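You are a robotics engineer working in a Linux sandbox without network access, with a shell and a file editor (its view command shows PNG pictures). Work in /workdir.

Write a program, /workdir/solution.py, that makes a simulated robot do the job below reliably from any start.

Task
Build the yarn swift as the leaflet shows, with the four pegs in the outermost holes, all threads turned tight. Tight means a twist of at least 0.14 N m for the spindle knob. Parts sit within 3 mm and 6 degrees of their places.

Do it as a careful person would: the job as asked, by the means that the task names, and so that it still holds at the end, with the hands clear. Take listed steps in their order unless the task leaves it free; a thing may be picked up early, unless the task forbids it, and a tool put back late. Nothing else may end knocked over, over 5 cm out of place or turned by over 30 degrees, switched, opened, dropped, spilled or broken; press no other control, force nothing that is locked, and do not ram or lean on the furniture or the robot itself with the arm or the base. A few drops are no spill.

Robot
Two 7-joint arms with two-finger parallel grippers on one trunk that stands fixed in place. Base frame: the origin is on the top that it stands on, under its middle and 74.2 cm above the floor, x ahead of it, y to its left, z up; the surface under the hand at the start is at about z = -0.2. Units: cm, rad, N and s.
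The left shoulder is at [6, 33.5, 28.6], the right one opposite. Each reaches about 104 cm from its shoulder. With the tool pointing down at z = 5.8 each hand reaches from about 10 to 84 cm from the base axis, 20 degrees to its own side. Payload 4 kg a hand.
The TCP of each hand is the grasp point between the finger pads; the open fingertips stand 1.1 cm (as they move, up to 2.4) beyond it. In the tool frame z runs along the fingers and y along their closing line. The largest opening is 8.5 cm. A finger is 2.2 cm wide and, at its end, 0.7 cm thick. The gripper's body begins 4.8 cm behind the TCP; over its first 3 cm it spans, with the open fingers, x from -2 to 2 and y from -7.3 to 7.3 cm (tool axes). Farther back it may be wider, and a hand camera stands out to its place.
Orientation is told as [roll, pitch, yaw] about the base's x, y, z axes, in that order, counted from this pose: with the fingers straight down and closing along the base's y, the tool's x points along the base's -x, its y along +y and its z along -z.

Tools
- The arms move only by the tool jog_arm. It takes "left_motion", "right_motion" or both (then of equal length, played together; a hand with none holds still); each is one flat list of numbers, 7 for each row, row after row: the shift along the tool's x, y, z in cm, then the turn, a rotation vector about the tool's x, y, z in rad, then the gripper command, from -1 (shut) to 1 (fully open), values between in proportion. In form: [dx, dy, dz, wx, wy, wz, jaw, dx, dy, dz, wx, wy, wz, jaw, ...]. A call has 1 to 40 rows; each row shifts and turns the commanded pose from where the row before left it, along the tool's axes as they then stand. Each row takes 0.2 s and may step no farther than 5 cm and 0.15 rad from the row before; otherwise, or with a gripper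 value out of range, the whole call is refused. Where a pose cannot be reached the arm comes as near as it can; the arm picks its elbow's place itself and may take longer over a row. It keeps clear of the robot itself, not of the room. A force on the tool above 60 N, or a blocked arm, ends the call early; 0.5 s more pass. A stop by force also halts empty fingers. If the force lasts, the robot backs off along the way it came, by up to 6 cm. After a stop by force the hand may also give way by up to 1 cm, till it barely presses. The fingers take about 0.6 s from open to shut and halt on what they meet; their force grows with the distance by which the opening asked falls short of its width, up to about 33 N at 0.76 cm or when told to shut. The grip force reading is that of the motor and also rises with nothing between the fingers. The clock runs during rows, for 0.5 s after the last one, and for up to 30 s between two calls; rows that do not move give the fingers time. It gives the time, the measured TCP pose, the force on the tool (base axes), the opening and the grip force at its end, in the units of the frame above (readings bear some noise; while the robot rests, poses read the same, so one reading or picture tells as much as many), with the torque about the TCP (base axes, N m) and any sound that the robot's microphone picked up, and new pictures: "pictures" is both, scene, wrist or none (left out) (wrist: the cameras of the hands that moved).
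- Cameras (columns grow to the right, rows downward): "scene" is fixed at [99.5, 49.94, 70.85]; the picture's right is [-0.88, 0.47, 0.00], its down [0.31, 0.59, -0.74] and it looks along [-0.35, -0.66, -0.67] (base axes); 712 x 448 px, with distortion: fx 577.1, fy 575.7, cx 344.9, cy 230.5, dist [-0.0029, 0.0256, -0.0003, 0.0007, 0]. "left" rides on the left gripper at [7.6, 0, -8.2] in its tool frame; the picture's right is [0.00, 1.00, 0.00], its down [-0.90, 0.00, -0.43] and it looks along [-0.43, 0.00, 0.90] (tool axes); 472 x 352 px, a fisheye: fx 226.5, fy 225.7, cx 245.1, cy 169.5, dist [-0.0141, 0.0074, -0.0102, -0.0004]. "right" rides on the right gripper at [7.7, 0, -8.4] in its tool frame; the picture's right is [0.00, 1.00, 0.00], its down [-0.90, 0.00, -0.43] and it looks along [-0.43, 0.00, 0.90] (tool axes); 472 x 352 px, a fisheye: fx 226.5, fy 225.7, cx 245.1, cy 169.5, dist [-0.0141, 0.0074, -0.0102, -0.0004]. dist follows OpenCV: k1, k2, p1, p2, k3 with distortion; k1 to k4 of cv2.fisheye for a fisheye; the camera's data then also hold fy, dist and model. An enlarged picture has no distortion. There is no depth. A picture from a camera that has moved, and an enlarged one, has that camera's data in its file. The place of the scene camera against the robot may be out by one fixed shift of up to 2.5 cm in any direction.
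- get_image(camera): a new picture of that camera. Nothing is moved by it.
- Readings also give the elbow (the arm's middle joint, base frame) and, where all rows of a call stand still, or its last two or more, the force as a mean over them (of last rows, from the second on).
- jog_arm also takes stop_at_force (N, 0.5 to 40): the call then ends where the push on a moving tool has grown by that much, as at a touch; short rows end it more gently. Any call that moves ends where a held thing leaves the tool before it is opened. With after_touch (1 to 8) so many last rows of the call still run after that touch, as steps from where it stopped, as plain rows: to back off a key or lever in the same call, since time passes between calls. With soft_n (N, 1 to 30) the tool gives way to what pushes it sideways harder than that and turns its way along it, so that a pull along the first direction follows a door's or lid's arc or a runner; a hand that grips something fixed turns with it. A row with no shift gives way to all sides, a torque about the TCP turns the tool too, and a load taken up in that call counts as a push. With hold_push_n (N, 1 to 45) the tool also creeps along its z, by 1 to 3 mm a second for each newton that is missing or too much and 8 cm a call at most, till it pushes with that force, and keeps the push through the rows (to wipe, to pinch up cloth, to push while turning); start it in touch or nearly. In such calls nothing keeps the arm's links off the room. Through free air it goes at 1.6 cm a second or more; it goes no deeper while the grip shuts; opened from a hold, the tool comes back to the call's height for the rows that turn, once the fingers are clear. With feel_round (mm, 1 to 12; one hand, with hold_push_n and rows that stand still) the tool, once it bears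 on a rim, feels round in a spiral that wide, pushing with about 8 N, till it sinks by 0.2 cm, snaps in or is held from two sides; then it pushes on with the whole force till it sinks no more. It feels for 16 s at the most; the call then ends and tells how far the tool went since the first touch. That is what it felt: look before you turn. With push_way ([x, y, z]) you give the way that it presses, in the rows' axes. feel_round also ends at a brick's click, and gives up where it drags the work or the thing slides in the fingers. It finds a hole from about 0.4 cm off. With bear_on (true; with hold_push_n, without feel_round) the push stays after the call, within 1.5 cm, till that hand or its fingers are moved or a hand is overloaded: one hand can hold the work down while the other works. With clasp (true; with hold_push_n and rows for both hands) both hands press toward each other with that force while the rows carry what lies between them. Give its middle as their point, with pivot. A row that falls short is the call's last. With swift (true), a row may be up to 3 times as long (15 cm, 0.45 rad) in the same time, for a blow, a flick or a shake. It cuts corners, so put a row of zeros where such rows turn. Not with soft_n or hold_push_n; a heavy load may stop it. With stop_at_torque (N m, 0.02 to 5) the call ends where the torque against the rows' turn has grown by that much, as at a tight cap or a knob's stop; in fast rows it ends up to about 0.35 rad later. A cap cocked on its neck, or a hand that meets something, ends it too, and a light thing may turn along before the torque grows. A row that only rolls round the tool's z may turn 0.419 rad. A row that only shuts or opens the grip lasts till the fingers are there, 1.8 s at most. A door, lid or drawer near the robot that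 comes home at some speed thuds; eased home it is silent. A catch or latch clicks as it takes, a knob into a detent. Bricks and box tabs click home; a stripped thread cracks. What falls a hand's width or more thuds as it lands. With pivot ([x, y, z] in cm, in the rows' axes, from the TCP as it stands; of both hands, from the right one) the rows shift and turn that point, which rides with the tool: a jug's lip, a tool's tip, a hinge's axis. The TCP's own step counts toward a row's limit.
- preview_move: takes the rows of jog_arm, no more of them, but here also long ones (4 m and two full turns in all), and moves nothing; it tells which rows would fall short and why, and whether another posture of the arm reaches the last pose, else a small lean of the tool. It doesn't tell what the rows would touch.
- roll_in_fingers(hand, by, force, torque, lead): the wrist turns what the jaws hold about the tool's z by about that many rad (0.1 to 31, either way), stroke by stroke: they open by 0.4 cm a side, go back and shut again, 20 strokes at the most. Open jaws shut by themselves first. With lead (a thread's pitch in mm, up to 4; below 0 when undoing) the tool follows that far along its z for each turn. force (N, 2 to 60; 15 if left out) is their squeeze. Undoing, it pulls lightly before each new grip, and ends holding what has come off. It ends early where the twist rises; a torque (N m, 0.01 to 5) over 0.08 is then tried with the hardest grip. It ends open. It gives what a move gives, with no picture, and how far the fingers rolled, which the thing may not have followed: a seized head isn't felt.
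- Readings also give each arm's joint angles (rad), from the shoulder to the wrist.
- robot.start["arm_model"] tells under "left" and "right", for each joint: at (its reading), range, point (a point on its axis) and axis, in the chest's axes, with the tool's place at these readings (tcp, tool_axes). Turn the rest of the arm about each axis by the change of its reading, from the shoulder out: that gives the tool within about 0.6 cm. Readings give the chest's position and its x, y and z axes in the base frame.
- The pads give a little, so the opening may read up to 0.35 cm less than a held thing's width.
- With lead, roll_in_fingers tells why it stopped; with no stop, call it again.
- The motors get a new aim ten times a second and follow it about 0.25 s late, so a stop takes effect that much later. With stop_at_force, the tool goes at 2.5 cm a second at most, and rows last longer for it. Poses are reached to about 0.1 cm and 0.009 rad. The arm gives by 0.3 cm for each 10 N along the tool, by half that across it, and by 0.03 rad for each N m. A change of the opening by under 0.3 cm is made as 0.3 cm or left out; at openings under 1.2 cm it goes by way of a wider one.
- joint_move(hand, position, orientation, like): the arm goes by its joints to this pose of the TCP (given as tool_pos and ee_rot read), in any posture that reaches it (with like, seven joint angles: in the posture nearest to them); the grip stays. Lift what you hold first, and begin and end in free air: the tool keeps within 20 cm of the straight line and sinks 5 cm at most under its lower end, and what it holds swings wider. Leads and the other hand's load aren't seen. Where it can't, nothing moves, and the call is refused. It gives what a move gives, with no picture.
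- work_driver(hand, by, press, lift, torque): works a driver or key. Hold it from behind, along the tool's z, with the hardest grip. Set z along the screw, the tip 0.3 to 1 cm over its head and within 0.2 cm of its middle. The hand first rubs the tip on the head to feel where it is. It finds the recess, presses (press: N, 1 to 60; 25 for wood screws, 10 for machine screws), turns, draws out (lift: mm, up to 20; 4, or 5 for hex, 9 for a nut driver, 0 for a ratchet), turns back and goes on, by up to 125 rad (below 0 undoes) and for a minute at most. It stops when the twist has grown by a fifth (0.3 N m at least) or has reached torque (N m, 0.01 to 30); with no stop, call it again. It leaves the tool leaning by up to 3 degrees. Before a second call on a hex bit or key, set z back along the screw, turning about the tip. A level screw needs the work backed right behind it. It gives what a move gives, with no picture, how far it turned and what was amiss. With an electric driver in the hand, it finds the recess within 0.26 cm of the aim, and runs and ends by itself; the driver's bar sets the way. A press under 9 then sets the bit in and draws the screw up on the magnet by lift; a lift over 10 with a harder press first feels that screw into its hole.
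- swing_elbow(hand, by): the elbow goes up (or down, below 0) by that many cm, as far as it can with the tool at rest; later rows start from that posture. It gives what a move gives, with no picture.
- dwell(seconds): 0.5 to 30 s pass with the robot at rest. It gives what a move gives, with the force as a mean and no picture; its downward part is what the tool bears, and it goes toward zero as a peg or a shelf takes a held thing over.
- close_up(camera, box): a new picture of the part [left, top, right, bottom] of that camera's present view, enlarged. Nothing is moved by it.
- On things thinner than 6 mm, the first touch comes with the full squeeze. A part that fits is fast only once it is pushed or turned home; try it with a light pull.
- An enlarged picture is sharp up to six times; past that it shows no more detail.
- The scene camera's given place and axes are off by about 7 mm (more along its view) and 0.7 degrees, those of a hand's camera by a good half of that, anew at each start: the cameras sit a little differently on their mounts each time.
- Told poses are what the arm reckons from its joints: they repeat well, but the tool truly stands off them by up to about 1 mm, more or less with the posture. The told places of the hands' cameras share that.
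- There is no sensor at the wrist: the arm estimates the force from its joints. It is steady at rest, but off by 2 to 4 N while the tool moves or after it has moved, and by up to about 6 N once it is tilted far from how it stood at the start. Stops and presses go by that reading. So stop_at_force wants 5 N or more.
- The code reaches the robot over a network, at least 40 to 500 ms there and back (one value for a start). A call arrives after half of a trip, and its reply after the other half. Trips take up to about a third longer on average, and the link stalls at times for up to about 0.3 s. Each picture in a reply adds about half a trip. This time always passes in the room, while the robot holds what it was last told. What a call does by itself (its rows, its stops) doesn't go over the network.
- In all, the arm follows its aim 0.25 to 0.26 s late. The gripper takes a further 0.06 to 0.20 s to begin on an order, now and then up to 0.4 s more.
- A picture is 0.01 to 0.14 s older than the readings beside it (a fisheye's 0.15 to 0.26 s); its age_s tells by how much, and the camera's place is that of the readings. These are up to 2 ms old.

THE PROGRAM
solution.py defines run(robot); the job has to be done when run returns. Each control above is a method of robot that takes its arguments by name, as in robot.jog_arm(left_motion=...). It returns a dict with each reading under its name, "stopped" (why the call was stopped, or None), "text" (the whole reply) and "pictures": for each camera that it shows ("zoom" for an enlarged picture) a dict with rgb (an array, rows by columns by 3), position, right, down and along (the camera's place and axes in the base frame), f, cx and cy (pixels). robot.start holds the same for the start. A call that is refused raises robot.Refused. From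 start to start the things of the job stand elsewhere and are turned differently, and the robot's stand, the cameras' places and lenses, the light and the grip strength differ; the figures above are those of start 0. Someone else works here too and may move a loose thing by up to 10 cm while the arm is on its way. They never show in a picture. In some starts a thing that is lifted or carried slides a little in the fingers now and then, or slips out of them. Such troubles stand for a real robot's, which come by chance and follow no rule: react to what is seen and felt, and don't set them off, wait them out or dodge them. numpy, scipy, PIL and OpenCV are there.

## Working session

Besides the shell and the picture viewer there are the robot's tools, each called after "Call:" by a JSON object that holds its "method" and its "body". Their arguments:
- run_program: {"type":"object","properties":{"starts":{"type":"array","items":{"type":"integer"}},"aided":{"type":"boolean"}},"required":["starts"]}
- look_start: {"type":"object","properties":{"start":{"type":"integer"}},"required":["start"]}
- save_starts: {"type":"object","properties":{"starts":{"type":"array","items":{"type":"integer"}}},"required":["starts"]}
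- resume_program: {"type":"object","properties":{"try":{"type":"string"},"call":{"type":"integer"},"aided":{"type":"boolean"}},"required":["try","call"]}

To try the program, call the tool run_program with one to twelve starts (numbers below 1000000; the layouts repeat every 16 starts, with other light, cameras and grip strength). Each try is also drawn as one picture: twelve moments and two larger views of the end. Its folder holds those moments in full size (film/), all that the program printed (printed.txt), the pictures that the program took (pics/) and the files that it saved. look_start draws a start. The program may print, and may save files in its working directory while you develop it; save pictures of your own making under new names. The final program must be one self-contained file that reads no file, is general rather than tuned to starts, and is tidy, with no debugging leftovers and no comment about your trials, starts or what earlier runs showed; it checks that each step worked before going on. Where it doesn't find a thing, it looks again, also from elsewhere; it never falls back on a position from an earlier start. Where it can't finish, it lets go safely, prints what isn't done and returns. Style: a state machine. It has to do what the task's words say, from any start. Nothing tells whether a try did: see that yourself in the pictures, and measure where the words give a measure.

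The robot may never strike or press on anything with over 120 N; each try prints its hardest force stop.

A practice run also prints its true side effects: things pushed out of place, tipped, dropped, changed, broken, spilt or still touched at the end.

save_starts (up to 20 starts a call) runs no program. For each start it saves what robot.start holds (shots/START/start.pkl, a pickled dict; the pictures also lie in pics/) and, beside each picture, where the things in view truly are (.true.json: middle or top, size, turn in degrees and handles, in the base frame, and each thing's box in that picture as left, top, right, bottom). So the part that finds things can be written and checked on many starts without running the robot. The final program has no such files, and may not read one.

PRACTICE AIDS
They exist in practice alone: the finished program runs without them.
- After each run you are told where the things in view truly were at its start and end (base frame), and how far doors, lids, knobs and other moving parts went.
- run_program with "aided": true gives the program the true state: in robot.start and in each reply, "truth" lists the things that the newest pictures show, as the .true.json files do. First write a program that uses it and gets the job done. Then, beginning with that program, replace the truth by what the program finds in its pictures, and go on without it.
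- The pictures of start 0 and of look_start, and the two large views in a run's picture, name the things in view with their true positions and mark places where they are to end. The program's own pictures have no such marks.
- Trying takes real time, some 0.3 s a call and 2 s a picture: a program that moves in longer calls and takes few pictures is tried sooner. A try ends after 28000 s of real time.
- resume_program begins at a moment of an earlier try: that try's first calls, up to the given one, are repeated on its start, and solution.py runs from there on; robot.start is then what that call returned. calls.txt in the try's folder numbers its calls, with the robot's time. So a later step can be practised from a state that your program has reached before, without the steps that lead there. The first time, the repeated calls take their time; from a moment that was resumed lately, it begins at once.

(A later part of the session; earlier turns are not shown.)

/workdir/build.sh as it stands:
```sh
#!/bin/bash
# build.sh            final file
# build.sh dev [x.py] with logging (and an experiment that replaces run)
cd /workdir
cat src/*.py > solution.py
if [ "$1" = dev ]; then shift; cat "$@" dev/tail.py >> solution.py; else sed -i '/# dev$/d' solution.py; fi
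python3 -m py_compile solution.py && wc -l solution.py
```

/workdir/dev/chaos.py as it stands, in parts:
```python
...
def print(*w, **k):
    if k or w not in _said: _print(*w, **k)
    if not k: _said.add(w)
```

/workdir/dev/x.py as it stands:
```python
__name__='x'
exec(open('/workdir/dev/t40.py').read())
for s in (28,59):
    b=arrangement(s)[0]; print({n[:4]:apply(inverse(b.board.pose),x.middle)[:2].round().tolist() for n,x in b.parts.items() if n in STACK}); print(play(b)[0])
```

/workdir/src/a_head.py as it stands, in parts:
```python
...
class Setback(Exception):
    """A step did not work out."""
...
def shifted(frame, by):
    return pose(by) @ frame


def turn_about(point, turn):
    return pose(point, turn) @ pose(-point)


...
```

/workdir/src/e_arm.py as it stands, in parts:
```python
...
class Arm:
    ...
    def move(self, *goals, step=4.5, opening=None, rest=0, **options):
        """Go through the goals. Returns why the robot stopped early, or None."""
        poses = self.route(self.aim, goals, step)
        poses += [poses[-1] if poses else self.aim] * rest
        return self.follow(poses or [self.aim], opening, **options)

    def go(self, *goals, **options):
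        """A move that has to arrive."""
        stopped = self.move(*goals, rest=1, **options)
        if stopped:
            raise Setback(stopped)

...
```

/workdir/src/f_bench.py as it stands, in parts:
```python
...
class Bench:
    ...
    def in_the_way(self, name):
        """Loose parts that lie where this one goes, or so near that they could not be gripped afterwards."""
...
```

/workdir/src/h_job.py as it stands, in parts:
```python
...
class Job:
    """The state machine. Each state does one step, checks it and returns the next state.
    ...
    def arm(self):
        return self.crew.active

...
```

Call:
{"method": "run_program", "body": {"starts": [594,595,596,597,598,599,600,601,602,603,604,605]}}

```text
start 594: the program ran to its end; ended at 1270 s after 598 calls; force stops 0; side effects: none; picture: runs/069_start594/film.png
truly, at the start (base frame, cm): cross foot middle [67.6, -18.8, 1.1], turned 92.0 degrees; spacer bush middle [53.0, -23.0, 1.4], turned 92.0 degrees; dark swift arm middle [53.4, 5.9, 1.1], turned 85.0 degrees; pale swift arm middle [46.0, -12.6, 1.1], turned 85.0 degrees; nylon collar middle [64.6, 7.2, 0.6], turned 50.0 degrees; yarn peg middle [71.4, 39.5, 5.8], turned 85.0 degrees; yarn peg middle [64.8, 40.0, 5.8], turned 85.0 degrees; yarn peg middle [58.3, 40.5, 5.8], turned 85.0 degrees; yarn peg middle [51.7, 41.1, 5.8], turned 85.0 degrees; spindle knob middle [59.2, -13.2, 1.2], turned -66.0 degrees; yarn swift leaflet middle [22.7, -3.9, 12.0], turned 77.0 degrees; swift base middle [59.9, 19.4, 4.4], turned 85.0 degrees; duster middle [45.6, 62.4, 0.7], its own corners [[51.2, 59.9, 0.4], [51.3, 68.1, -0.8], [37.1, 56.5, -0.8], [41.7, 48.9, -0.6]], 32% lying open; yarn swift project board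 middle [58.8, 5.3, 0.6], turned 85.0 degrees
truly, at the end (base frame, cm): cross foot middle [59.9, 19.2, 1.1], turned -5.0 degrees; dark swift arm middle [59.9, 19.2, 5.6], turned 131.0 degrees; pale swift arm middle [59.9, 19.2, 5.6], turned -139.0 degrees; nylon collar middle [59.9, 19.2, 7.0], turned 52.0 degrees; yarn peg middle [72.7, 30.4, 10.3], turned 71.0 degrees; yarn peg middle [48.8, 32.1, 10.3], turned 100.0 degrees; yarn peg middle [70.9, 6.4, 10.3], turned 26.0 degrees; yarn peg middle [47.0, 8.1, 10.3], turned 56.0 degrees; spindle knob middle [59.9, 19.2, 8.7], turned 149.0 degrees; purple band t-shirt middle [35.5, -52.6, 3.5], its own corners (two of the hem, then the upper outer ends) [[48.6, -53.7, -0.4], [34.6, -55.0, -0.7], [46.8, -41.2, -0.7], [42.9, -59.6, -0.7]], the middle of its top edge [23.0, -48.7, -0.3], 13% lying open; duster middle [45.6, 62.4, 0.7], its own corners [[51.2, 59.9, 0.4], [51.3, 68.1, -0.8], [37.1, 56.5, -0.8], [41.7, 48.9, -0.6]], 32% lying open
cross foot: stopped in row 4 (right hand): the held thing left the tool; the commanded pose is now the measured one
The swift is built.

start 595: the program ran to its end; ended at 1189 s after 547 calls; force stops 0; side effects: none; picture: runs/069_start595/film.png
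truly, at the start (base frame, cm): cross foot middle [68.8, -16.7, 0.9], turned 87.0 degrees; spacer bush middle [60.3, -7.8, 1.3], turned 76.0 degrees; dark swift arm middle [54.5, -10.9, 0.9], turned 87.0 degrees; pale swift arm middle [47.5, -10.6, 0.9], turned 87.0 degrees; nylon collar middle [60.2, -1.5, 0.5], turned 123.0 degrees; yarn peg middle [71.2, 42.1, 5.6], turned 87.0 degrees; yarn peg middle [64.6, 42.4, 5.6], turned 87.0 degrees; yarn peg middle [58.0, 42.7, 5.6], turned 87.0 degrees; yarn peg middle [51.5, 43.1, 5.6], turned 87.0 degrees; spindle knob middle [61.1, -23.2, 1.0], turned -4.0 degrees; yarn swift leaflet middle [25.7, -4.8, 13.1], turned 80.0 degrees; yarn swift project board middle [59.7, 7.7, 0.5], turned 87.0 degrees; swift base middle [60.3, 21.8, 4.3], turned 87.0 degrees; duster middle [44.7, 64.4, 0.6], its own corners [[50.4, 62.1, 0.3], [50.2, 70.3, -0.9], [36.3, 58.2, -0.9], [41.3, 50.8, -0.7]], 32% lying open
truly, at the end (base frame, cm): cross foot middle [60.3, 21.8, 0.9], turned -2.0 degrees; dark swift arm middle [60.2, 21.7, 5.4], turned 133.0 degrees; pale swift arm middle [60.2, 21.7, 5.4], turned -137.0 degrees; nylon collar middle [60.2, 21.8, 6.8], turned 148.0 degrees; yarn peg middle [72.5, 33.3, 10.1], turned 73.0 degrees; yarn peg middle [48.7, 34.1, 10.1], turned 102.0 degrees; yarn peg middle [71.8, 9.4, 10.1], turned 28.0 degrees; yarn peg middle [47.9, 10.1, 10.1], turned -30.0 degrees; spindle knob middle [60.3, 21.8, 8.5], turned 76.0 degrees; purple band t-shirt middle [38.3, -50.9, 3.4], its own corners (two of the hem, then the upper outer ends) [[51.4, -51.6, -0.5], [37.4, -53.3, -0.8], [49.2, -39.1, -0.8], [45.9, -57.7, -0.8]], the middle of its top edge [25.7, -47.4, -0.4], 13% lying open; duster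 middle [44.7, 64.4, 0.6], its own corners [[50.4, 62.1, 0.3], [50.2, 70.3, -0.9], [36.3, 58.2, -0.9], [41.3, 50.8, -0.7]], 32% lying open
collar: it is no longer where it was
The swift is built.

start 596: the program ran to its end; ended at 1233 s after 538 calls; force stops 0; side effects: none; picture: runs/069_start596/film.png
truly, at the start (base frame, cm): cross foot middle [68.9, -16.8, 1.6], turned 95.0 degrees; spacer bush middle [61.1, 1.6, 2.0], turned 68.0 degrees; dark swift arm middle [53.7, -12.8, 1.6], turned 95.0 degrees; pale swift arm middle [46.6, -13.4, 1.6], turned 95.0 degrees; nylon collar middle [69.7, 2.6, 1.1], turned 1.0 degrees; yarn peg middle [63.3, 42.9, 6.4], turned 95.0 degrees; yarn peg middle [56.7, 42.4, 6.4], turned 95.0 degrees; yarn peg middle [50.0, 41.8, 6.4], turned 95.0 degrees; yarn peg middle [43.3, 41.2, 6.4], turned 95.0 degrees; spindle knob middle [61.6, -24.9, 1.7], turned 113.0 degrees; yarn swift leaflet middle [18.9, -5.5, 12.0], turned 94.0 degrees; swift base middle [55.2, 20.9, 5.0], turned 95.0 degrees; yarn swift project board middle [56.4, 6.6, 1.1], turned 95.0 degrees
truly, at the end (base frame, cm): cross foot middle [55.3, 20.9, 1.6], turned 7.0 degrees; spacer bush middle [55.3, 20.9, 3.9], turned -120.0 degrees; dark swift arm middle [55.3, 20.9, 6.2], turned 141.0 degrees; pale swift arm middle [55.3, 20.9, 6.2], turned -129.0 degrees; nylon collar middle [55.3, 20.9, 7.6], turned 26.0 degrees; yarn peg middle [66.2, 34.2, 10.9], turned 111.0 degrees; yarn peg middle [41.9, 31.7, 11.0], turned 156.0 degrees; yarn peg middle [68.6, 10.0, 11.0], turned 111.0 degrees; yarn peg middle [44.4, 7.6, 10.9], turned -57.0 degrees; spindle knob middle [55.3, 20.8, 9.3], turned 34.0 degrees; purple band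 t-shirt middle [43.0, -54.2, 4.0], its own corners (two of the hem, then the upper outer ends) [[56.0, -53.2, 0.1], [42.4, -56.8, -0.2], [52.2, -41.2, -0.2], [51.4, -60.0, -0.2]], the middle of its top edge [30.0, -52.5, 0.2], 13% lying open; duster middle [34.0, 60.9, 1.2], its own corners [[40.0, 59.3, 0.9], [38.7, 67.4, -0.3], [26.6, 53.6, -0.3], [32.4, 46.9, -0.1]], 32% lying open
The swift is built.

start 597: the program ran to its end; ended at 1133 s after 517 calls; force stops 0; side effects: none; picture: runs/069_start597/film.png
truly, at the start (base frame, cm): cross foot middle [69.6, -15.5, 1.4], turned 90.0 degrees; spacer bush middle [70.4, 7.2, 1.8], turned -141.0 degrees; dark swift arm middle [54.5, -10.1, 1.4], turned 90.0 degrees; pale swift arm middle [47.2, -10.1, 1.4], turned 90.0 degrees; nylon collar middle [64.2, 2.0, 0.9], turned -111.0 degrees; yarn peg middle [69.2, 45.6, 6.3], turned 90.0 degrees; yarn peg middle [62.4, 45.6, 6.3], turned 90.0 degrees; yarn peg middle [55.5, 45.6, 6.3], turned 90.0 degrees; yarn peg middle [48.7, 45.6, 6.3], turned 90.0 degrees; spindle knob middle [74.4, -1.9, 1.5], turned 146.0 degrees; purple band t-shirt middle [40.3, -50.1, 3.8], its own corners (two of the hem, then the upper outer ends) [[53.3, -50.2, -0.1], [39.5, -52.6, -0.4], [50.6, -37.9, -0.5], [48.2, -56.6, -0.5]], the middle of its top edge [27.4, -47.2, -0.1], 13% lying open; duster middle [41.4, 65.3, 0.9], its own corners [[47.1, 63.3, 0.7], [46.5, 71.4, -0.5], [33.3, 58.8, -0.5], [38.5, 51.6, -0.3]], 32% lying open; folded purple t-shirt middle [56.1, -80.7, 2.4], turned 91.0 degrees; folded purple t-shirt middle [55.4, -80.0, 0.3], turned 89.0 degrees
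truly, at the end (base frame, cm): cross foot middle [59.0, 23.9, 1.4], turned 0.0 degrees; dark swift arm middle [59.0, 23.9, 6.1], turned 135.0 degrees; pale swift arm middle [59.0, 23.9, 6.0], turned -135.0 degrees; nylon collar middle [59.0, 23.9, 7.5], turned -94.0 degrees; yarn peg middle [71.4, 36.2, 10.9], turned 75.0 degrees; yarn peg middle [46.6, 36.3, 10.9], turned 75.0 degrees; yarn peg middle [71.3, 11.4, 10.9], turned 105.0 degrees; yarn peg middle [46.5, 11.6, 10.9], turned -30.0 degrees; spindle knob middle [59.0, 23.9, 9.3], turned 107.0 degrees; purple band t-shirt middle [40.3, -50.1, 3.8], its own corners (two of the hem, then the upper outer ends) [[53.3, -50.2, -0.1], [39.5, -52.6, -0.4], [50.6, -37.9, -0.5], [48.2, -56.6, -0.5]], the middle of its top edge [27.4, -47.2, -0.1], 13% lying open; duster middle [41.4, 65.3, 0.9], its own corners [[47.1, 63.3, 0.7], [46.5, 71.4, -0.5], [33.3, 58.8, -0.5], [38.5, 51.6, -0.3]], 32% lying open; swift base middle [59.0, 23.9, 4.9], turned 90.0 degrees
The swift is built.

start 598: the program ran to its end; ended at 1166 s after 603 calls; force stops 0; side effects: none; picture: runs/069_start598/film.png
truly, at the start (base frame, cm): cross foot middle [68.2, -25.3, 1.1], turned 88.0 degrees; spacer bush middle [64.0, -6.0, 1.5], turned -136.0 degrees; dark swift arm middle [53.4, -19.5, 1.1], turned 88.0 degrees; pale swift arm middle [45.0, -23.5, 1.1], turned -92.0 degrees; nylon collar middle [59.3, -22.8, 0.6], turned 177.0 degrees; yarn peg middle [69.7, 35.1, 6.0], turned 88.0 degrees; yarn peg middle [63.0, 35.3, 6.0], turned 88.0 degrees; yarn peg middle [56.2, 35.5, 6.0], turned 88.0 degrees; yarn peg middle [49.5, 35.8, 6.0], turned 88.0 degrees; spindle knob middle [73.4, -19.0,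 1.2], turned 123.0 degrees; swift base middle [58.9, 14.0, 4.6], turned 88.0 degrees; yarn swift leaflet middle [24.3, -4.3, 11.5], turned 94.0 degrees; yarn swift project board middle [58.4, -0.4, 0.6], turned 88.0 degrees; duster middle [42.7, 56.1, 0.7], its own corners [[48.4, 53.8, 0.4], [48.0, 62.0, -0.7], [34.4, 49.8, -0.7], [39.4, 42.4, -0.6]], 32% lying open
truly, at the end (base frame, cm): cross foot middle [59.2, 13.9, 1.1], turned -2.0 degrees; dark swift arm middle [59.2, 13.9, 5.8], turned 133.0 degrees; pale swift arm middle [59.2, 13.9, 5.7], turned 43.0 degrees; nylon collar middle [59.2, 13.9, 7.2], turned -138.0 degrees; yarn peg middle [71.8, 25.8, 10.6], turned 89.0 degrees; yarn peg middle [47.3, 26.5, 10.6], turned 88.0 degrees; yarn peg middle [71.1, 1.3, 10.6], turned 14.0 degrees; yarn peg middle [46.6, 2.1, 10.6], turned 74.0 degrees; spindle knob middle [59.2, 13.9, 8.9], turned 174.0 degrees; purple band t-shirt middle [37.9, -59.3, 3.6], its own corners (two of the hem, then the upper outer ends) [[50.9, -59.8, -0.4], [37.0, -61.7, -0.6], [48.6, -47.4, -0.7], [45.6, -66.0, -0.7]], the middle of its top edge [25.2, -56.0, -0.3], 13% lying open; duster middle [42.7, 56.1, 0.7], its own corners [[48.4, 53.8, 0.4], [48.0, 62.0, -0.7], [34.4, 49.8, -0.7], [39.4, 42.4, -0.6]], 32% lying open
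cross foot: stopped in row 13 (right hand): the held thing left the tool; the commanded pose is now the measured one
dark arm: stopped in row 4 (left hand): the held thing left the tool; the commanded pose is now the measured one
collar: it is no longer where it was
knob: stopped in row 6 (left hand): the held thing left the tool; the commanded pose is now the measured one
The swift is built.

start 599: the program ran to its end; ended at 1222 s after 624 calls; force stops 0; side effects: none; picture: runs/069_start599/film.png
truly, at the start (base frame, cm): cross foot middle [75.1, -31.2, 1.4], turned -94.0 degrees; spacer bush middle [63.3, -13.3, 2.0], turned 15.0 degrees; dark swift arm middle [54.2, -26.5, 1.6], turned 95.0 degrees; pale swift arm middle [48.4, -32.0, 1.6], turned 91.0 degrees; nylon collar middle [65.9, -29.4, 1.1], turned 144.0 degrees; yarn peg middle [63.7, 27.9, 6.2], turned 95.0 degrees; yarn peg middle [57.2, 27.3, 6.2], turned 95.0 degrees; yarn peg middle [50.7, 26.8, 6.2], turned 95.0 degrees; yarn peg middle [44.2, 26.2, 6.2], turned 95.0 degrees; spindle knob middle [62.3, -8.2, 1.7], turned 2.0 degrees; yarn swift leaflet middle [26.5, -22.2, 13.4], turned 93.0 degrees; swift base middle [55.7, 6.4, 4.9], turned 95.0 degrees; yarn swift project board middle [56.8, -7.5, 1.1], turned 95.0 degrees
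truly, at the end (base frame, cm): cross foot middle [55.9, 6.4, 1.6], turned -177.0 degrees; spacer bush middle [55.9, 6.4, 3.8], turned -46.0 degrees; dark swift arm middle [55.8, 6.4, 6.1], turned -42.0 degrees; pale swift arm middle [55.8, 6.4, 6.0], turned 48.0 degrees; nylon collar middle [55.8, 6.4, 7.4], turned 171.0 degrees; yarn peg middle [43.4, 17.7, 10.7], turned 138.0 degrees; yarn peg middle [67.2, 18.9, 10.7], turned 123.0 degrees; yarn peg middle [44.5, -5.9, 10.7], turned -13.0 degrees; yarn peg middle [68.2, -4.8, 10.7], turned 18.0 degrees; spindle knob middle [55.9, 6.4, 9.1], turned -100.0 degrees; duster middle [34.6, 46.7, 1.2], its own corners [[40.5, 45.2, 0.9], [39.2, 53.2, -0.2], [27.1, 39.5, -0.2], [32.9, 32.8, 0.0]], 32% lying open; purple band t-shirt middle [43.4, -68.4, 4.1], its own corners (two of the hem, then the upper outer ends) [[56.4, -67.4, 0.2], [42.8, -70.9, -0.1], [52.6, -55.3, -0.2], [51.8, -74.1, -0.2]], the middle of its top edge [30.4, -66.6, 0.2], 13% lying open; yarn swift leaflet middle [26.5, -22.2, 13.4], turned 93.0 degrees
knob: stopped in row 6 (right hand): the held thing left the tool; the commanded pose is now the measured one
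The swift is built.

start 600: the program ran to its end; ended at 1298 s after 592 calls; force stops 0; side effects: none; picture: runs/069_start600/film.png
truly, at the start (base frame, cm): cross foot middle [76.6, -3.9, 0.6], turned -89.0 degrees; spacer bush middle [64.7, -0.4, 1.4], turned -126.0 degrees; dark swift arm middle [54.3, -22.2, 1.0], turned 91.0 degrees; pale swift arm middle [47.0, -10.8, 1.0], turned -94.0 degrees; nylon collar middle [62.7, -31.5, 0.5], turned 172.0 degrees; yarn peg middle [69.9, 36.3, 5.7], turned 90.0 degrees; yarn peg middle [63.3, 36.3, 5.7], turned 90.0 degrees; yarn peg middle [56.8, 36.3, 5.7], turned 90.0 degrees; yarn peg middle [50.3, 36.3, 5.7], turned 90.0 degrees; spindle knob middle [68.1, -11.0, 1.1], turned 73.0 degrees; yarn swift leaflet middle [27.4, -16.8, 12.7], turned 99.0 degrees; swift base middle [60.1, 15.7, 4.4], turned 90.0 degrees; yarn swift project board middle [60.1, 1.7, 0.5], turned 90.0 degrees; duster middle [42.5, 57.6, 0.6], its own corners [[48.2, 55.6, 0.4], [47.7, 63.7, -0.8], [34.4, 51.1, -0.8], [39.6, 43.9, -0.6]], 32% lying open
truly, at the end (base frame, cm): cross foot middle [60.2, 15.5, 1.0], turned -177.0 degrees; dark swift arm middle [60.2, 15.5, 5.5], turned 137.0 degrees; pale swift arm middle [60.2, 15.5, 5.5], turned 47.0 degrees; nylon collar middle [60.2, 15.5, 6.9], turned -139.0 degrees; yarn peg middle [71.6, 27.8, 10.1], turned 92.0 degrees; yarn peg middle [47.9, 27.0, 10.1], turned 92.0 degrees; yarn peg middle [72.5, 4.1, 10.1], turned 17.0 degrees; yarn peg middle [48.8, 3.2, 10.1], turned 122.0 degrees; spindle knob middle [60.2, 15.5, 8.5], turned 122.0 degrees; purple band t-shirt middle [41.5, -57.8, 3.5], its own corners (two of the hem, then the upper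 outer ends) [[54.6, -57.9, -0.4], [40.7, -60.3, -0.7], [51.8, -45.6, -0.8], [49.4, -64.3, -0.8]], the middle of its top edge [28.7, -54.9, -0.4], 13% lying open; duster middle [42.5, 57.6, 0.6], its own corners [[48.2, 55.6, 0.4], [47.7, 63.7, -0.8], [34.4, 51.1, -0.8], [39.6, 43.9, -0.6]], 32% lying open
The swift is built.

start 601: the program ran to its end; ended at 1124 s after 546 calls; force stops 0; side effects: none; picture: runs/069_start601/film.png
truly, at the start (base frame, cm): cross foot middle [80.2, -20.7, 1.8], turned -56.0 degrees; spacer bush middle [65.9, -17.2, 2.2], turned 13.0 degrees; dark swift arm middle [60.0, -23.3, 1.8], turned 135.0 degrees; pale swift arm middle [54.9, -28.5, 1.8], turned 135.0 degrees; nylon collar middle [55.9, 1.1, 1.3], turned -45.0 degrees; yarn peg middle [30.7, 26.6, 6.7], turned 135.0 degrees; yarn peg middle [25.9, 21.7, 6.7], turned 135.0 degrees; yarn peg middle [21.1, 16.8, 6.7], turned 135.0 degrees; yarn peg middle [16.2, 12.0, 6.7], turned 135.0 degrees; spindle knob middle [52.0, -7.6, 1.9], turned 18.0 degrees; swift base middle [38.9, 4.0, 5.3], turned 135.0 degrees; yarn swift project board middle [49.3, -6.4, 1.3], turned 135.0 degrees; yarn swift leaflet middle [36.3, -39.8, 12.5], turned 130.0 degrees
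truly, at the end (base frame, cm): cross foot middle [38.8, 3.8, 1.8], turned -135.0 degrees; spacer bush middle [38.8, 3.8, 4.1], turned 56.0 degrees; dark swift arm middle [38.8, 3.8, 6.5], turned 179.0 degrees; pale swift arm middle [38.8, 3.8, 6.5], turned -91.0 degrees; nylon collar middle [38.8, 3.8, 7.9], turned -28.0 degrees; yarn peg middle [21.2, 4.1, 11.4], turned 120.0 degrees; yarn peg middle [39.1, 21.4, 11.4], turned 104.0 degrees; yarn peg middle [56.4, 3.5, 11.4], turned 51.0 degrees; yarn peg middle [38.5, -13.8, 11.3], turned 90.0 degrees; spindle knob middle [38.8, 3.8, 9.7], turned -109.0 degrees; yarn swift leaflet middle [36.3, -39.8, 12.5], turned 130.0 degrees
cross foot: it doesn't sit right
pale arm: stopped in row 4 (right hand): the held thing left the tool; the commanded pose is now the measured one
The swift is built.

start 602: the program ran to its end; ended at 1435 s after 588 calls; force stops 0; side effects: none; picture: runs/069_start602/film.png
truly, at the start (base frame, cm): cross foot middle [67.4, -26.7, 1.2], turned 87.0 degrees; spacer bush middle [70.0, -3.7, 1.6], turned -48.0 degrees; dark swift arm middle [51.7, -17.7, 1.2], turned 89.0 degrees; pale swift arm middle [46.2, -20.3, 1.2], turned 87.0 degrees; nylon collar middle [61.5, -21.0, 0.7], turned -95.0 degrees; yarn peg middle [70.2, 32.0, 5.9], turned 87.0 degrees; yarn peg middle [63.6, 32.3, 5.9], turned 87.0 degrees; yarn peg middle [57.1, 32.7, 5.9], turned 87.0 degrees; yarn peg middle [50.5, 33.0, 5.9], turned 87.0 degrees; spindle knob middle [61.1, -30.1, 1.3], turned -79.0 degrees; yarn swift leaflet middle [27.9, -21.3, 11.6], turned 92.0 degrees; swift base middle [59.2, 11.7, 4.5], turned 87.0 degrees; yarn swift project board middle [58.4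, -2.3, 0.7], turned 87.0 degrees
truly, at the end (base frame, cm): cross foot middle [59.6, 11.3, 1.2], turned 176.0 degrees; spacer bush middle [59.5, 11.3, 3.4], turned 27.0 degrees; dark swift arm middle [59.5, 11.3, 5.7], turned -49.0 degrees; pale swift arm middle [59.5, 11.3, 5.6], turned -140.0 degrees; nylon collar middle [59.5, 11.4, 7.1], turned -67.0 degrees; yarn peg middle [48.4, 24.0, 10.3], turned 116.0 degrees; yarn peg middle [72.4, 22.3, 10.3], turned 55.0 degrees; yarn peg middle [46.7, 0.4, 10.3], turned -19.0 degrees; yarn peg middle [70.6, -1.3, 10.3], turned 101.0 degrees; spindle knob middle [59.6, 11.3, 8.7], turned 36.0 degrees; purple band t-shirt middle [36.7, -60.7, 3.7], its own corners (two of the hem, then the upper outer ends) [[49.7, -61.5, -0.3], [35.8, -63.1, -0.5], [47.6, -49.0, -0.6], [44.2, -67.5, -0.6]], the middle of its top edge [24.0, -57.1, -0.2], 13% lying open; duster middle [43.9, 54.6, 0.8], its own corners [[49.6, 52.2, 0.5], [49.4, 60.4, -0.6], [35.5, 48.4, -0.6], [40.3, 41.0, -0.5]], 32% lying open; yarn swift leaflet middle [27.9, -21.3, 11.6], turned 92.0 degrees
The swift is built.

start 603: the program ran to its end; ended at 1072 s after 533 calls; force stops 0; side effects: wj amp knob tipped; wj amp knob on the floor; picture: runs/069_start603/film.png
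truly, at the start (base frame, cm): cross foot middle [69.0, -27.5, 1.1], turned 95.0 degrees; spacer bush middle [63.3, -25.4, 1.5], turned 112.0 degrees; dark swift arm middle [50.7, -5.9, 1.1], turned -84.0 degrees; pale swift arm middle [46.4, -24.3, 1.1], turned 95.0 degrees; nylon collar middle [72.8, -15.0, 0.7], turned 158.0 degrees; yarn peg middle [62.8, 32.7, 6.0], turned 95.0 degrees; yarn peg middle [56.1, 32.1, 6.0], turned 95.0 degrees; yarn peg middle [49.4, 31.4, 6.0], turned 95.0 degrees; yarn peg middle [42.7, 30.8, 6.0], turned 95.0 degrees; spindle knob middle [61.3, -15.5, 1.2], turned 126.0 degrees; purple band t-shirt middle [43.3, -65.0, 3.6], its own corners (two of the hem, then the upper outer ends) [[56.3, -63.8, -0.3], [42.8, -67.5, -0.6], [52.4, -51.8, -0.7], [51.8, -70.6, -0.7]], the middle of its top edge [30.3, -63.3, -0.3], 13% lying open; swift base middle [54.8, 10.4, 4.6], turned 95.0 degrees; yarn swift project board middle [56.1, -4.0, 0.7], turned 95.0 degrees; duster middle [33.3, 50.0, 0.7], its own corners [[39.3, 48.5, 0.4], [37.9, 56.6, -0.7], [25.9, 42.7, -0.7], [31.8, 36.1, -0.5]], 32% lying open; folded purple t-shirt middle [62.0, -93.9, 2.2], turned 97.0 degrees; folded purple t-shirt middle [61.3, -93.2, 0.1], turned 94.0 degrees
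truly, at the end (base frame, cm): cross foot middle [55.6, 10.8, 1.1], turned 5.0 degrees; spacer bush middle [55.6, 10.8, 3.5], turned 47.0 degrees; dark swift arm middle [55.6, 10.8, 5.8], turned -39.0 degrees; pale swift arm middle [55.6, 10.8, 5.8], turned 51.0 degrees; nylon collar middle [55.6, 10.8, 7.2], turned 175.0 degrees; yarn peg middle [66.5, 24.3, 10.6], turned 111.0 degrees; yarn peg middle [42.1, 21.9, 10.6], turned 81.0 degrees; yarn peg middle [69.0, -0.2, 10.6], turned 113.0 degrees; yarn peg middle [44.5, -2.6, 10.6], turned 126.0 degrees; spindle knob middle [55.6, 10.8, 8.9], turned 105.0 degrees; purple band t-shirt middle [43.3, -65.0, 3.6], its own corners (two of the hem, then the upper outer ends) [[56.3, -63.8, -0.3], [42.8, -67.5, -0.6], [52.4, -51.8, -0.7], [51.8, -70.6, -0.7]], the middle of its top edge [30.3, -63.3, -0.3], 13% lying open; duster middle [33.3, 50.0, 0.7], its own corners [[39.3, 48.5, 0.4], [37.9, 56.6, -0.7], [25.9, 42.7, -0.7], [31.8, 36.1, -0.5]], 32% lying open; yarn swift leaflet middle [25.9, -23.8, 12.3], turned 103.0 degrees
The swift is built.

start 604: the program ran to its end; ended at 1080 s after 550 calls; force stops 0; side effects: none; picture: runs/069_start604/film.png
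truly, at the start (base frame, cm): cross foot middle [72.8, -4.4, 1.0], turned 91.0 degrees; spacer bush middle [70.8, 11.7, 1.8], turned 38.0 degrees; dark swift arm middle [65.3, 2.8, 1.4], turned 93.0 degrees; pale swift arm middle [45.0, -1.9, 1.4], turned 85.0 degrees; nylon collar middle [59.9, -8.4, 0.9], turned 32.0 degrees; yarn peg middle [65.4, 45.3, 6.1], turned 91.0 degrees; yarn peg middle [58.8, 45.2, 6.1], turned 91.0 degrees; yarn peg middle [52.2, 45.1, 6.1], turned 91.0 degrees; yarn peg middle [45.7, 45.0, 6.1], turned 91.0 degrees; spindle knob middle [53.0, -18.4, 1.5], turned -148.0 degrees; yarn swift leaflet middle [22.1, 0.6, 12.3], turned 73.0 degrees; swift base middle [55.8, 24.3, 4.8], turned 91.0 degrees; duster middle [37.6, 66.0, 1.0], its own corners [[43.4, 64.0, 0.8], [42.8, 72.1, -0.4], [29.7, 59.3, -0.4], [35.0, 52.2, -0.2]], 32% lying open; yarn swift project board middle [56.0, 10.2, 0.9], turned 91.0 degrees
truly, at the end (base frame, cm): cross foot middle [55.9, 24.1, 1.4], turned 3.0 degrees; dark swift arm middle [55.9, 24.1, 5.9], turned -44.0 degrees; pale swift arm middle [55.9, 24.1, 5.9], turned -134.0 degrees; nylon collar middle [55.8, 24.1, 7.3], turned 63.0 degrees; yarn peg middle [67.5, 36.3, 10.6], turned 91.0 degrees; yarn peg middle [43.7, 35.8, 10.6], turned 91.0 degrees; yarn peg middle [68.1, 12.4, 10.6], turned 84.0 degrees; yarn peg middle [44.2, 11.9, 10.6], turned 47.0 degrees; spindle knob middle [55.9, 24.0, 9.0], turned -110.0 degrees; purple band t-shirt middle [38.2, -49.5, 3.9], its own corners (two of the hem, then the upper outer ends) [[51.2, -49.4, 0.0], [37.4, -52.0, -0.3], [48.3, -37.1, -0.4], [46.2, -55.8, -0.4]], the middle of its top edge [25.3, -46.8, 0.0], 13% lying open; duster middle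 [37.6, 66.0, 1.0], its own corners [[43.4, 64.0, 0.8], [42.8, 72.1, -0.4], [29.7, 59.3, -0.4], [35.0, 52.2, -0.2]], 32% lying open; swift base middle [55.9, 24.0, 4.8], turned 93.0 degrees
The swift is built.

start 605: the program ran to its end; ended at 1276 s after 568 calls; force stops 0; side effects: none; picture: runs/069_start605/film.png
truly, at the start (base frame, cm): cross foot middle [66.9, -27.3, 1.4], turned 81.0 degrees; spacer bush middle [75.4, -10.2, 1.0], turned -83.0 degrees; dark swift arm middle [52.6, -16.5, 1.4], turned 88.0 degrees; pale swift arm middle [45.6, -16.2, 1.4], turned 88.0 degrees; nylon collar middle [62.1, 0.4, 0.9], turned 119.0 degrees; yarn peg middle [68.5, 36.2, 6.1], turned 88.0 degrees; yarn peg middle [62.0, 36.4, 6.1], turned 88.0 degrees; yarn peg middle [55.5, 36.7, 6.1], turned 88.0 degrees; yarn peg middle [49.0, 36.9, 6.1], turned 88.0 degrees; spindle knob middle [59.9, -15.4, 1.5], turned -94.0 degrees; yarn swift leaflet middle [22.1, -4.1, 13.1], turned 101.0 degrees; swift base middle [58.0, 15.9, 4.7], turned 88.0 degrees; yarn swift project board middle [57.5, 2.0, 0.9], turned 88.0 degrees
truly, at the end (base frame, cm): cross foot middle [58.1, 15.7, 1.4], turned -3.0 degrees; spacer bush middle [58.1, 15.8, 3.6], turned 94.0 degrees; dark swift arm middle [58.1, 15.7, 5.9], turned 131.0 degrees; pale swift arm middle [58.1, 15.8, 5.9], turned 40.0 degrees; nylon collar middle [58.1, 15.8, 7.2], turned 159.0 degrees; yarn peg middle [47.1, 28.5, 10.5], turned 41.0 degrees; yarn peg middle [70.8, 26.6, 10.5], turned 55.0 degrees; yarn peg middle [45.3, 4.9, 10.5], turned -19.0 degrees; yarn peg middle [69.0, 3.1, 10.5], turned 116.0 degrees; spindle knob middle [58.1, 15.7, 8.9], turned -45.0 degrees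; purple band t-shirt middle [36.8, -56.8, 3.9], its own corners (two of the hem, then the upper outer ends) [[49.8, -57.4, 0.0], [35.9, -59.3, -0.3], [47.5, -45.0, -0.4], [44.5, -63.5, -0.4]], the middle of its top edge [24.1, -53.5, 0.0], 13% lying open; duster middle [41.9, 58.5, 1.0], its own corners [[47.6, 56.3, 0.8], [47.3, 64.4, -0.4], [33.6, 52.3, -0.4], [38.6, 44.9, -0.2]], 32% lying open
The swift is built.
```

```bash
cd /workdir && cat > dev/x_lost.py <<'E'


_lay, _choose = Job.lay_down, Job.choose
def lay_down(self):
    if self.name == "dark arm" and not getattr(self, "_lost", 0):
        self._lost = 1; arm = self.arm
        arm.move(opening=arm.gap + 1.2)
        arm.go(shifted(arm.aim, 10 * Z))
        arm.go(turn_about(arm.aim[:3, 3], 0.3 * Z) @ shifted(arm.aim, -8 * Y))
        arm.move(opening=0)
        raise Setback("practice: left behind")
    return _lay(self)
def choose(self):
    print("in the way:", self.bench.in_the_way("cross foot"), self.bench.parts["dark arm"].middle)
    return None if "cross foot" in self.bench.fitted else _choose(self)
_track = Job.track
def track(self):
    print("before track:", self.bench.in_the_way("cross foot"), self.bench.parts["dark arm"].middle)
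    return _track(self)
Job.lay_down, Job.choose, Job.track = lay_down, choose, track
def note(*a): pass
E
grep -n "def note" src/*.py; ./build.sh dev dev/x_lost.py
```

```text
src/a_head.py:28:def note(*words): print(*words, file=open('notes.txt', 'a'))  # dev
2221 solution.py
```

Call:
{"method": "run_program", "body": {"starts": [594], "aided": true}}

```text
start 594: the program ran to its end; ended at 337 s after 146 calls; force stops 0; side effects: none; picture: runs/070_start594/film.png
truly, at the start (base frame, cm): cross foot middle [67.6, -18.8, 1.1], turned 92.0 degrees; spacer bush middle [53.0, -23.0, 1.4], turned 92.0 degrees; dark swift arm middle [53.4, 5.9, 1.1], turned 85.0 degrees; pale swift arm middle [46.0, -12.6, 1.1], turned 85.0 degrees; nylon collar middle [64.6, 7.2, 0.6], turned 50.0 degrees; yarn peg middle [71.4, 39.5, 5.8], turned 85.0 degrees; yarn peg middle [64.8, 40.0, 5.8], turned 85.0 degrees; yarn peg middle [58.3, 40.5, 5.8], turned 85.0 degrees; yarn peg middle [51.7, 41.1, 5.8], turned 85.0 degrees; spindle knob middle [59.2, -13.2, 1.2], turned -66.0 degrees; yarn swift leaflet middle [22.7, -3.9, 12.0], turned 77.0 degrees; swift base middle [59.9, 19.4, 4.4], turned 85.0 degrees; duster middle [45.6, 62.4, 0.7], its own corners [[51.2, 59.9, 0.4], [51.3, 68.1, -0.8], [37.1, 56.5, -0.8], [41.7, 48.9, -0.6]], 32% lying open; yarn swift project board middle [58.8, 5.3, 0.6], turned 85.0 degrees
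truly, at the end (base frame, cm): cross foot middle [59.8, 19.4, 1.1], turned -5.0 degrees; spacer bush middle [53.0, -23.0, 1.4], turned 92.0 degrees; dark swift arm middle [70.4, -1.3, 1.1], turned -7.0 degrees; pale swift arm middle [46.0, -12.6, 1.1], turned 85.0 degrees; nylon collar middle [64.6, 7.2, 0.6], turned 50.0 degrees; yarn peg middle [71.4, 39.5, 5.8], turned 85.0 degrees; yarn peg middle [64.8, 40.0, 5.8], turned 85.0 degrees; yarn peg middle [58.3, 40.5, 5.8], turned 85.0 degrees; yarn peg middle [51.7, 41.1, 5.8], turned 85.0 degrees; spindle knob middle [59.2, -13.2, 1.2], turned -66.0 degrees; swift base middle [59.8, 19.4, 4.4], turned 85.0 degrees; yarn swift project board middle [58.8, 5.3, 0.6], turned 85.0 degrees; duster middle [45.6, 62.4, 0.7], its own corners [[51.2, 59.9, 0.4], [51.3, 68.1, -0.8], [37.1, 56.5, -0.8], [41.7, 48.9, -0.6]], 32% lying open; yarn swift leaflet middle [22.7, -3.9, 12.0], turned 77.0 degrees
in the way: ['dark arm'] [53.419  5.932  0.995]
dark arm: practice: left behind
before track: ['dark arm'] [55.734 -1.674  1.017]
in the way: ['dark arm'] [53.503  5.943  0.995]
before track: [] [70.372 -1.365  0.995]
in the way: [] [70.478 -1.236  0.995]
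in the way: [] [70.478 -1.236  0.995]
real 374 cpu 104 calls 146 from 1858
```

```bash
cd /workdir && ./build.sh && cmp solution.py bak/solution_069.py && echo restored
```

```text
2142 solution.py
restored
```

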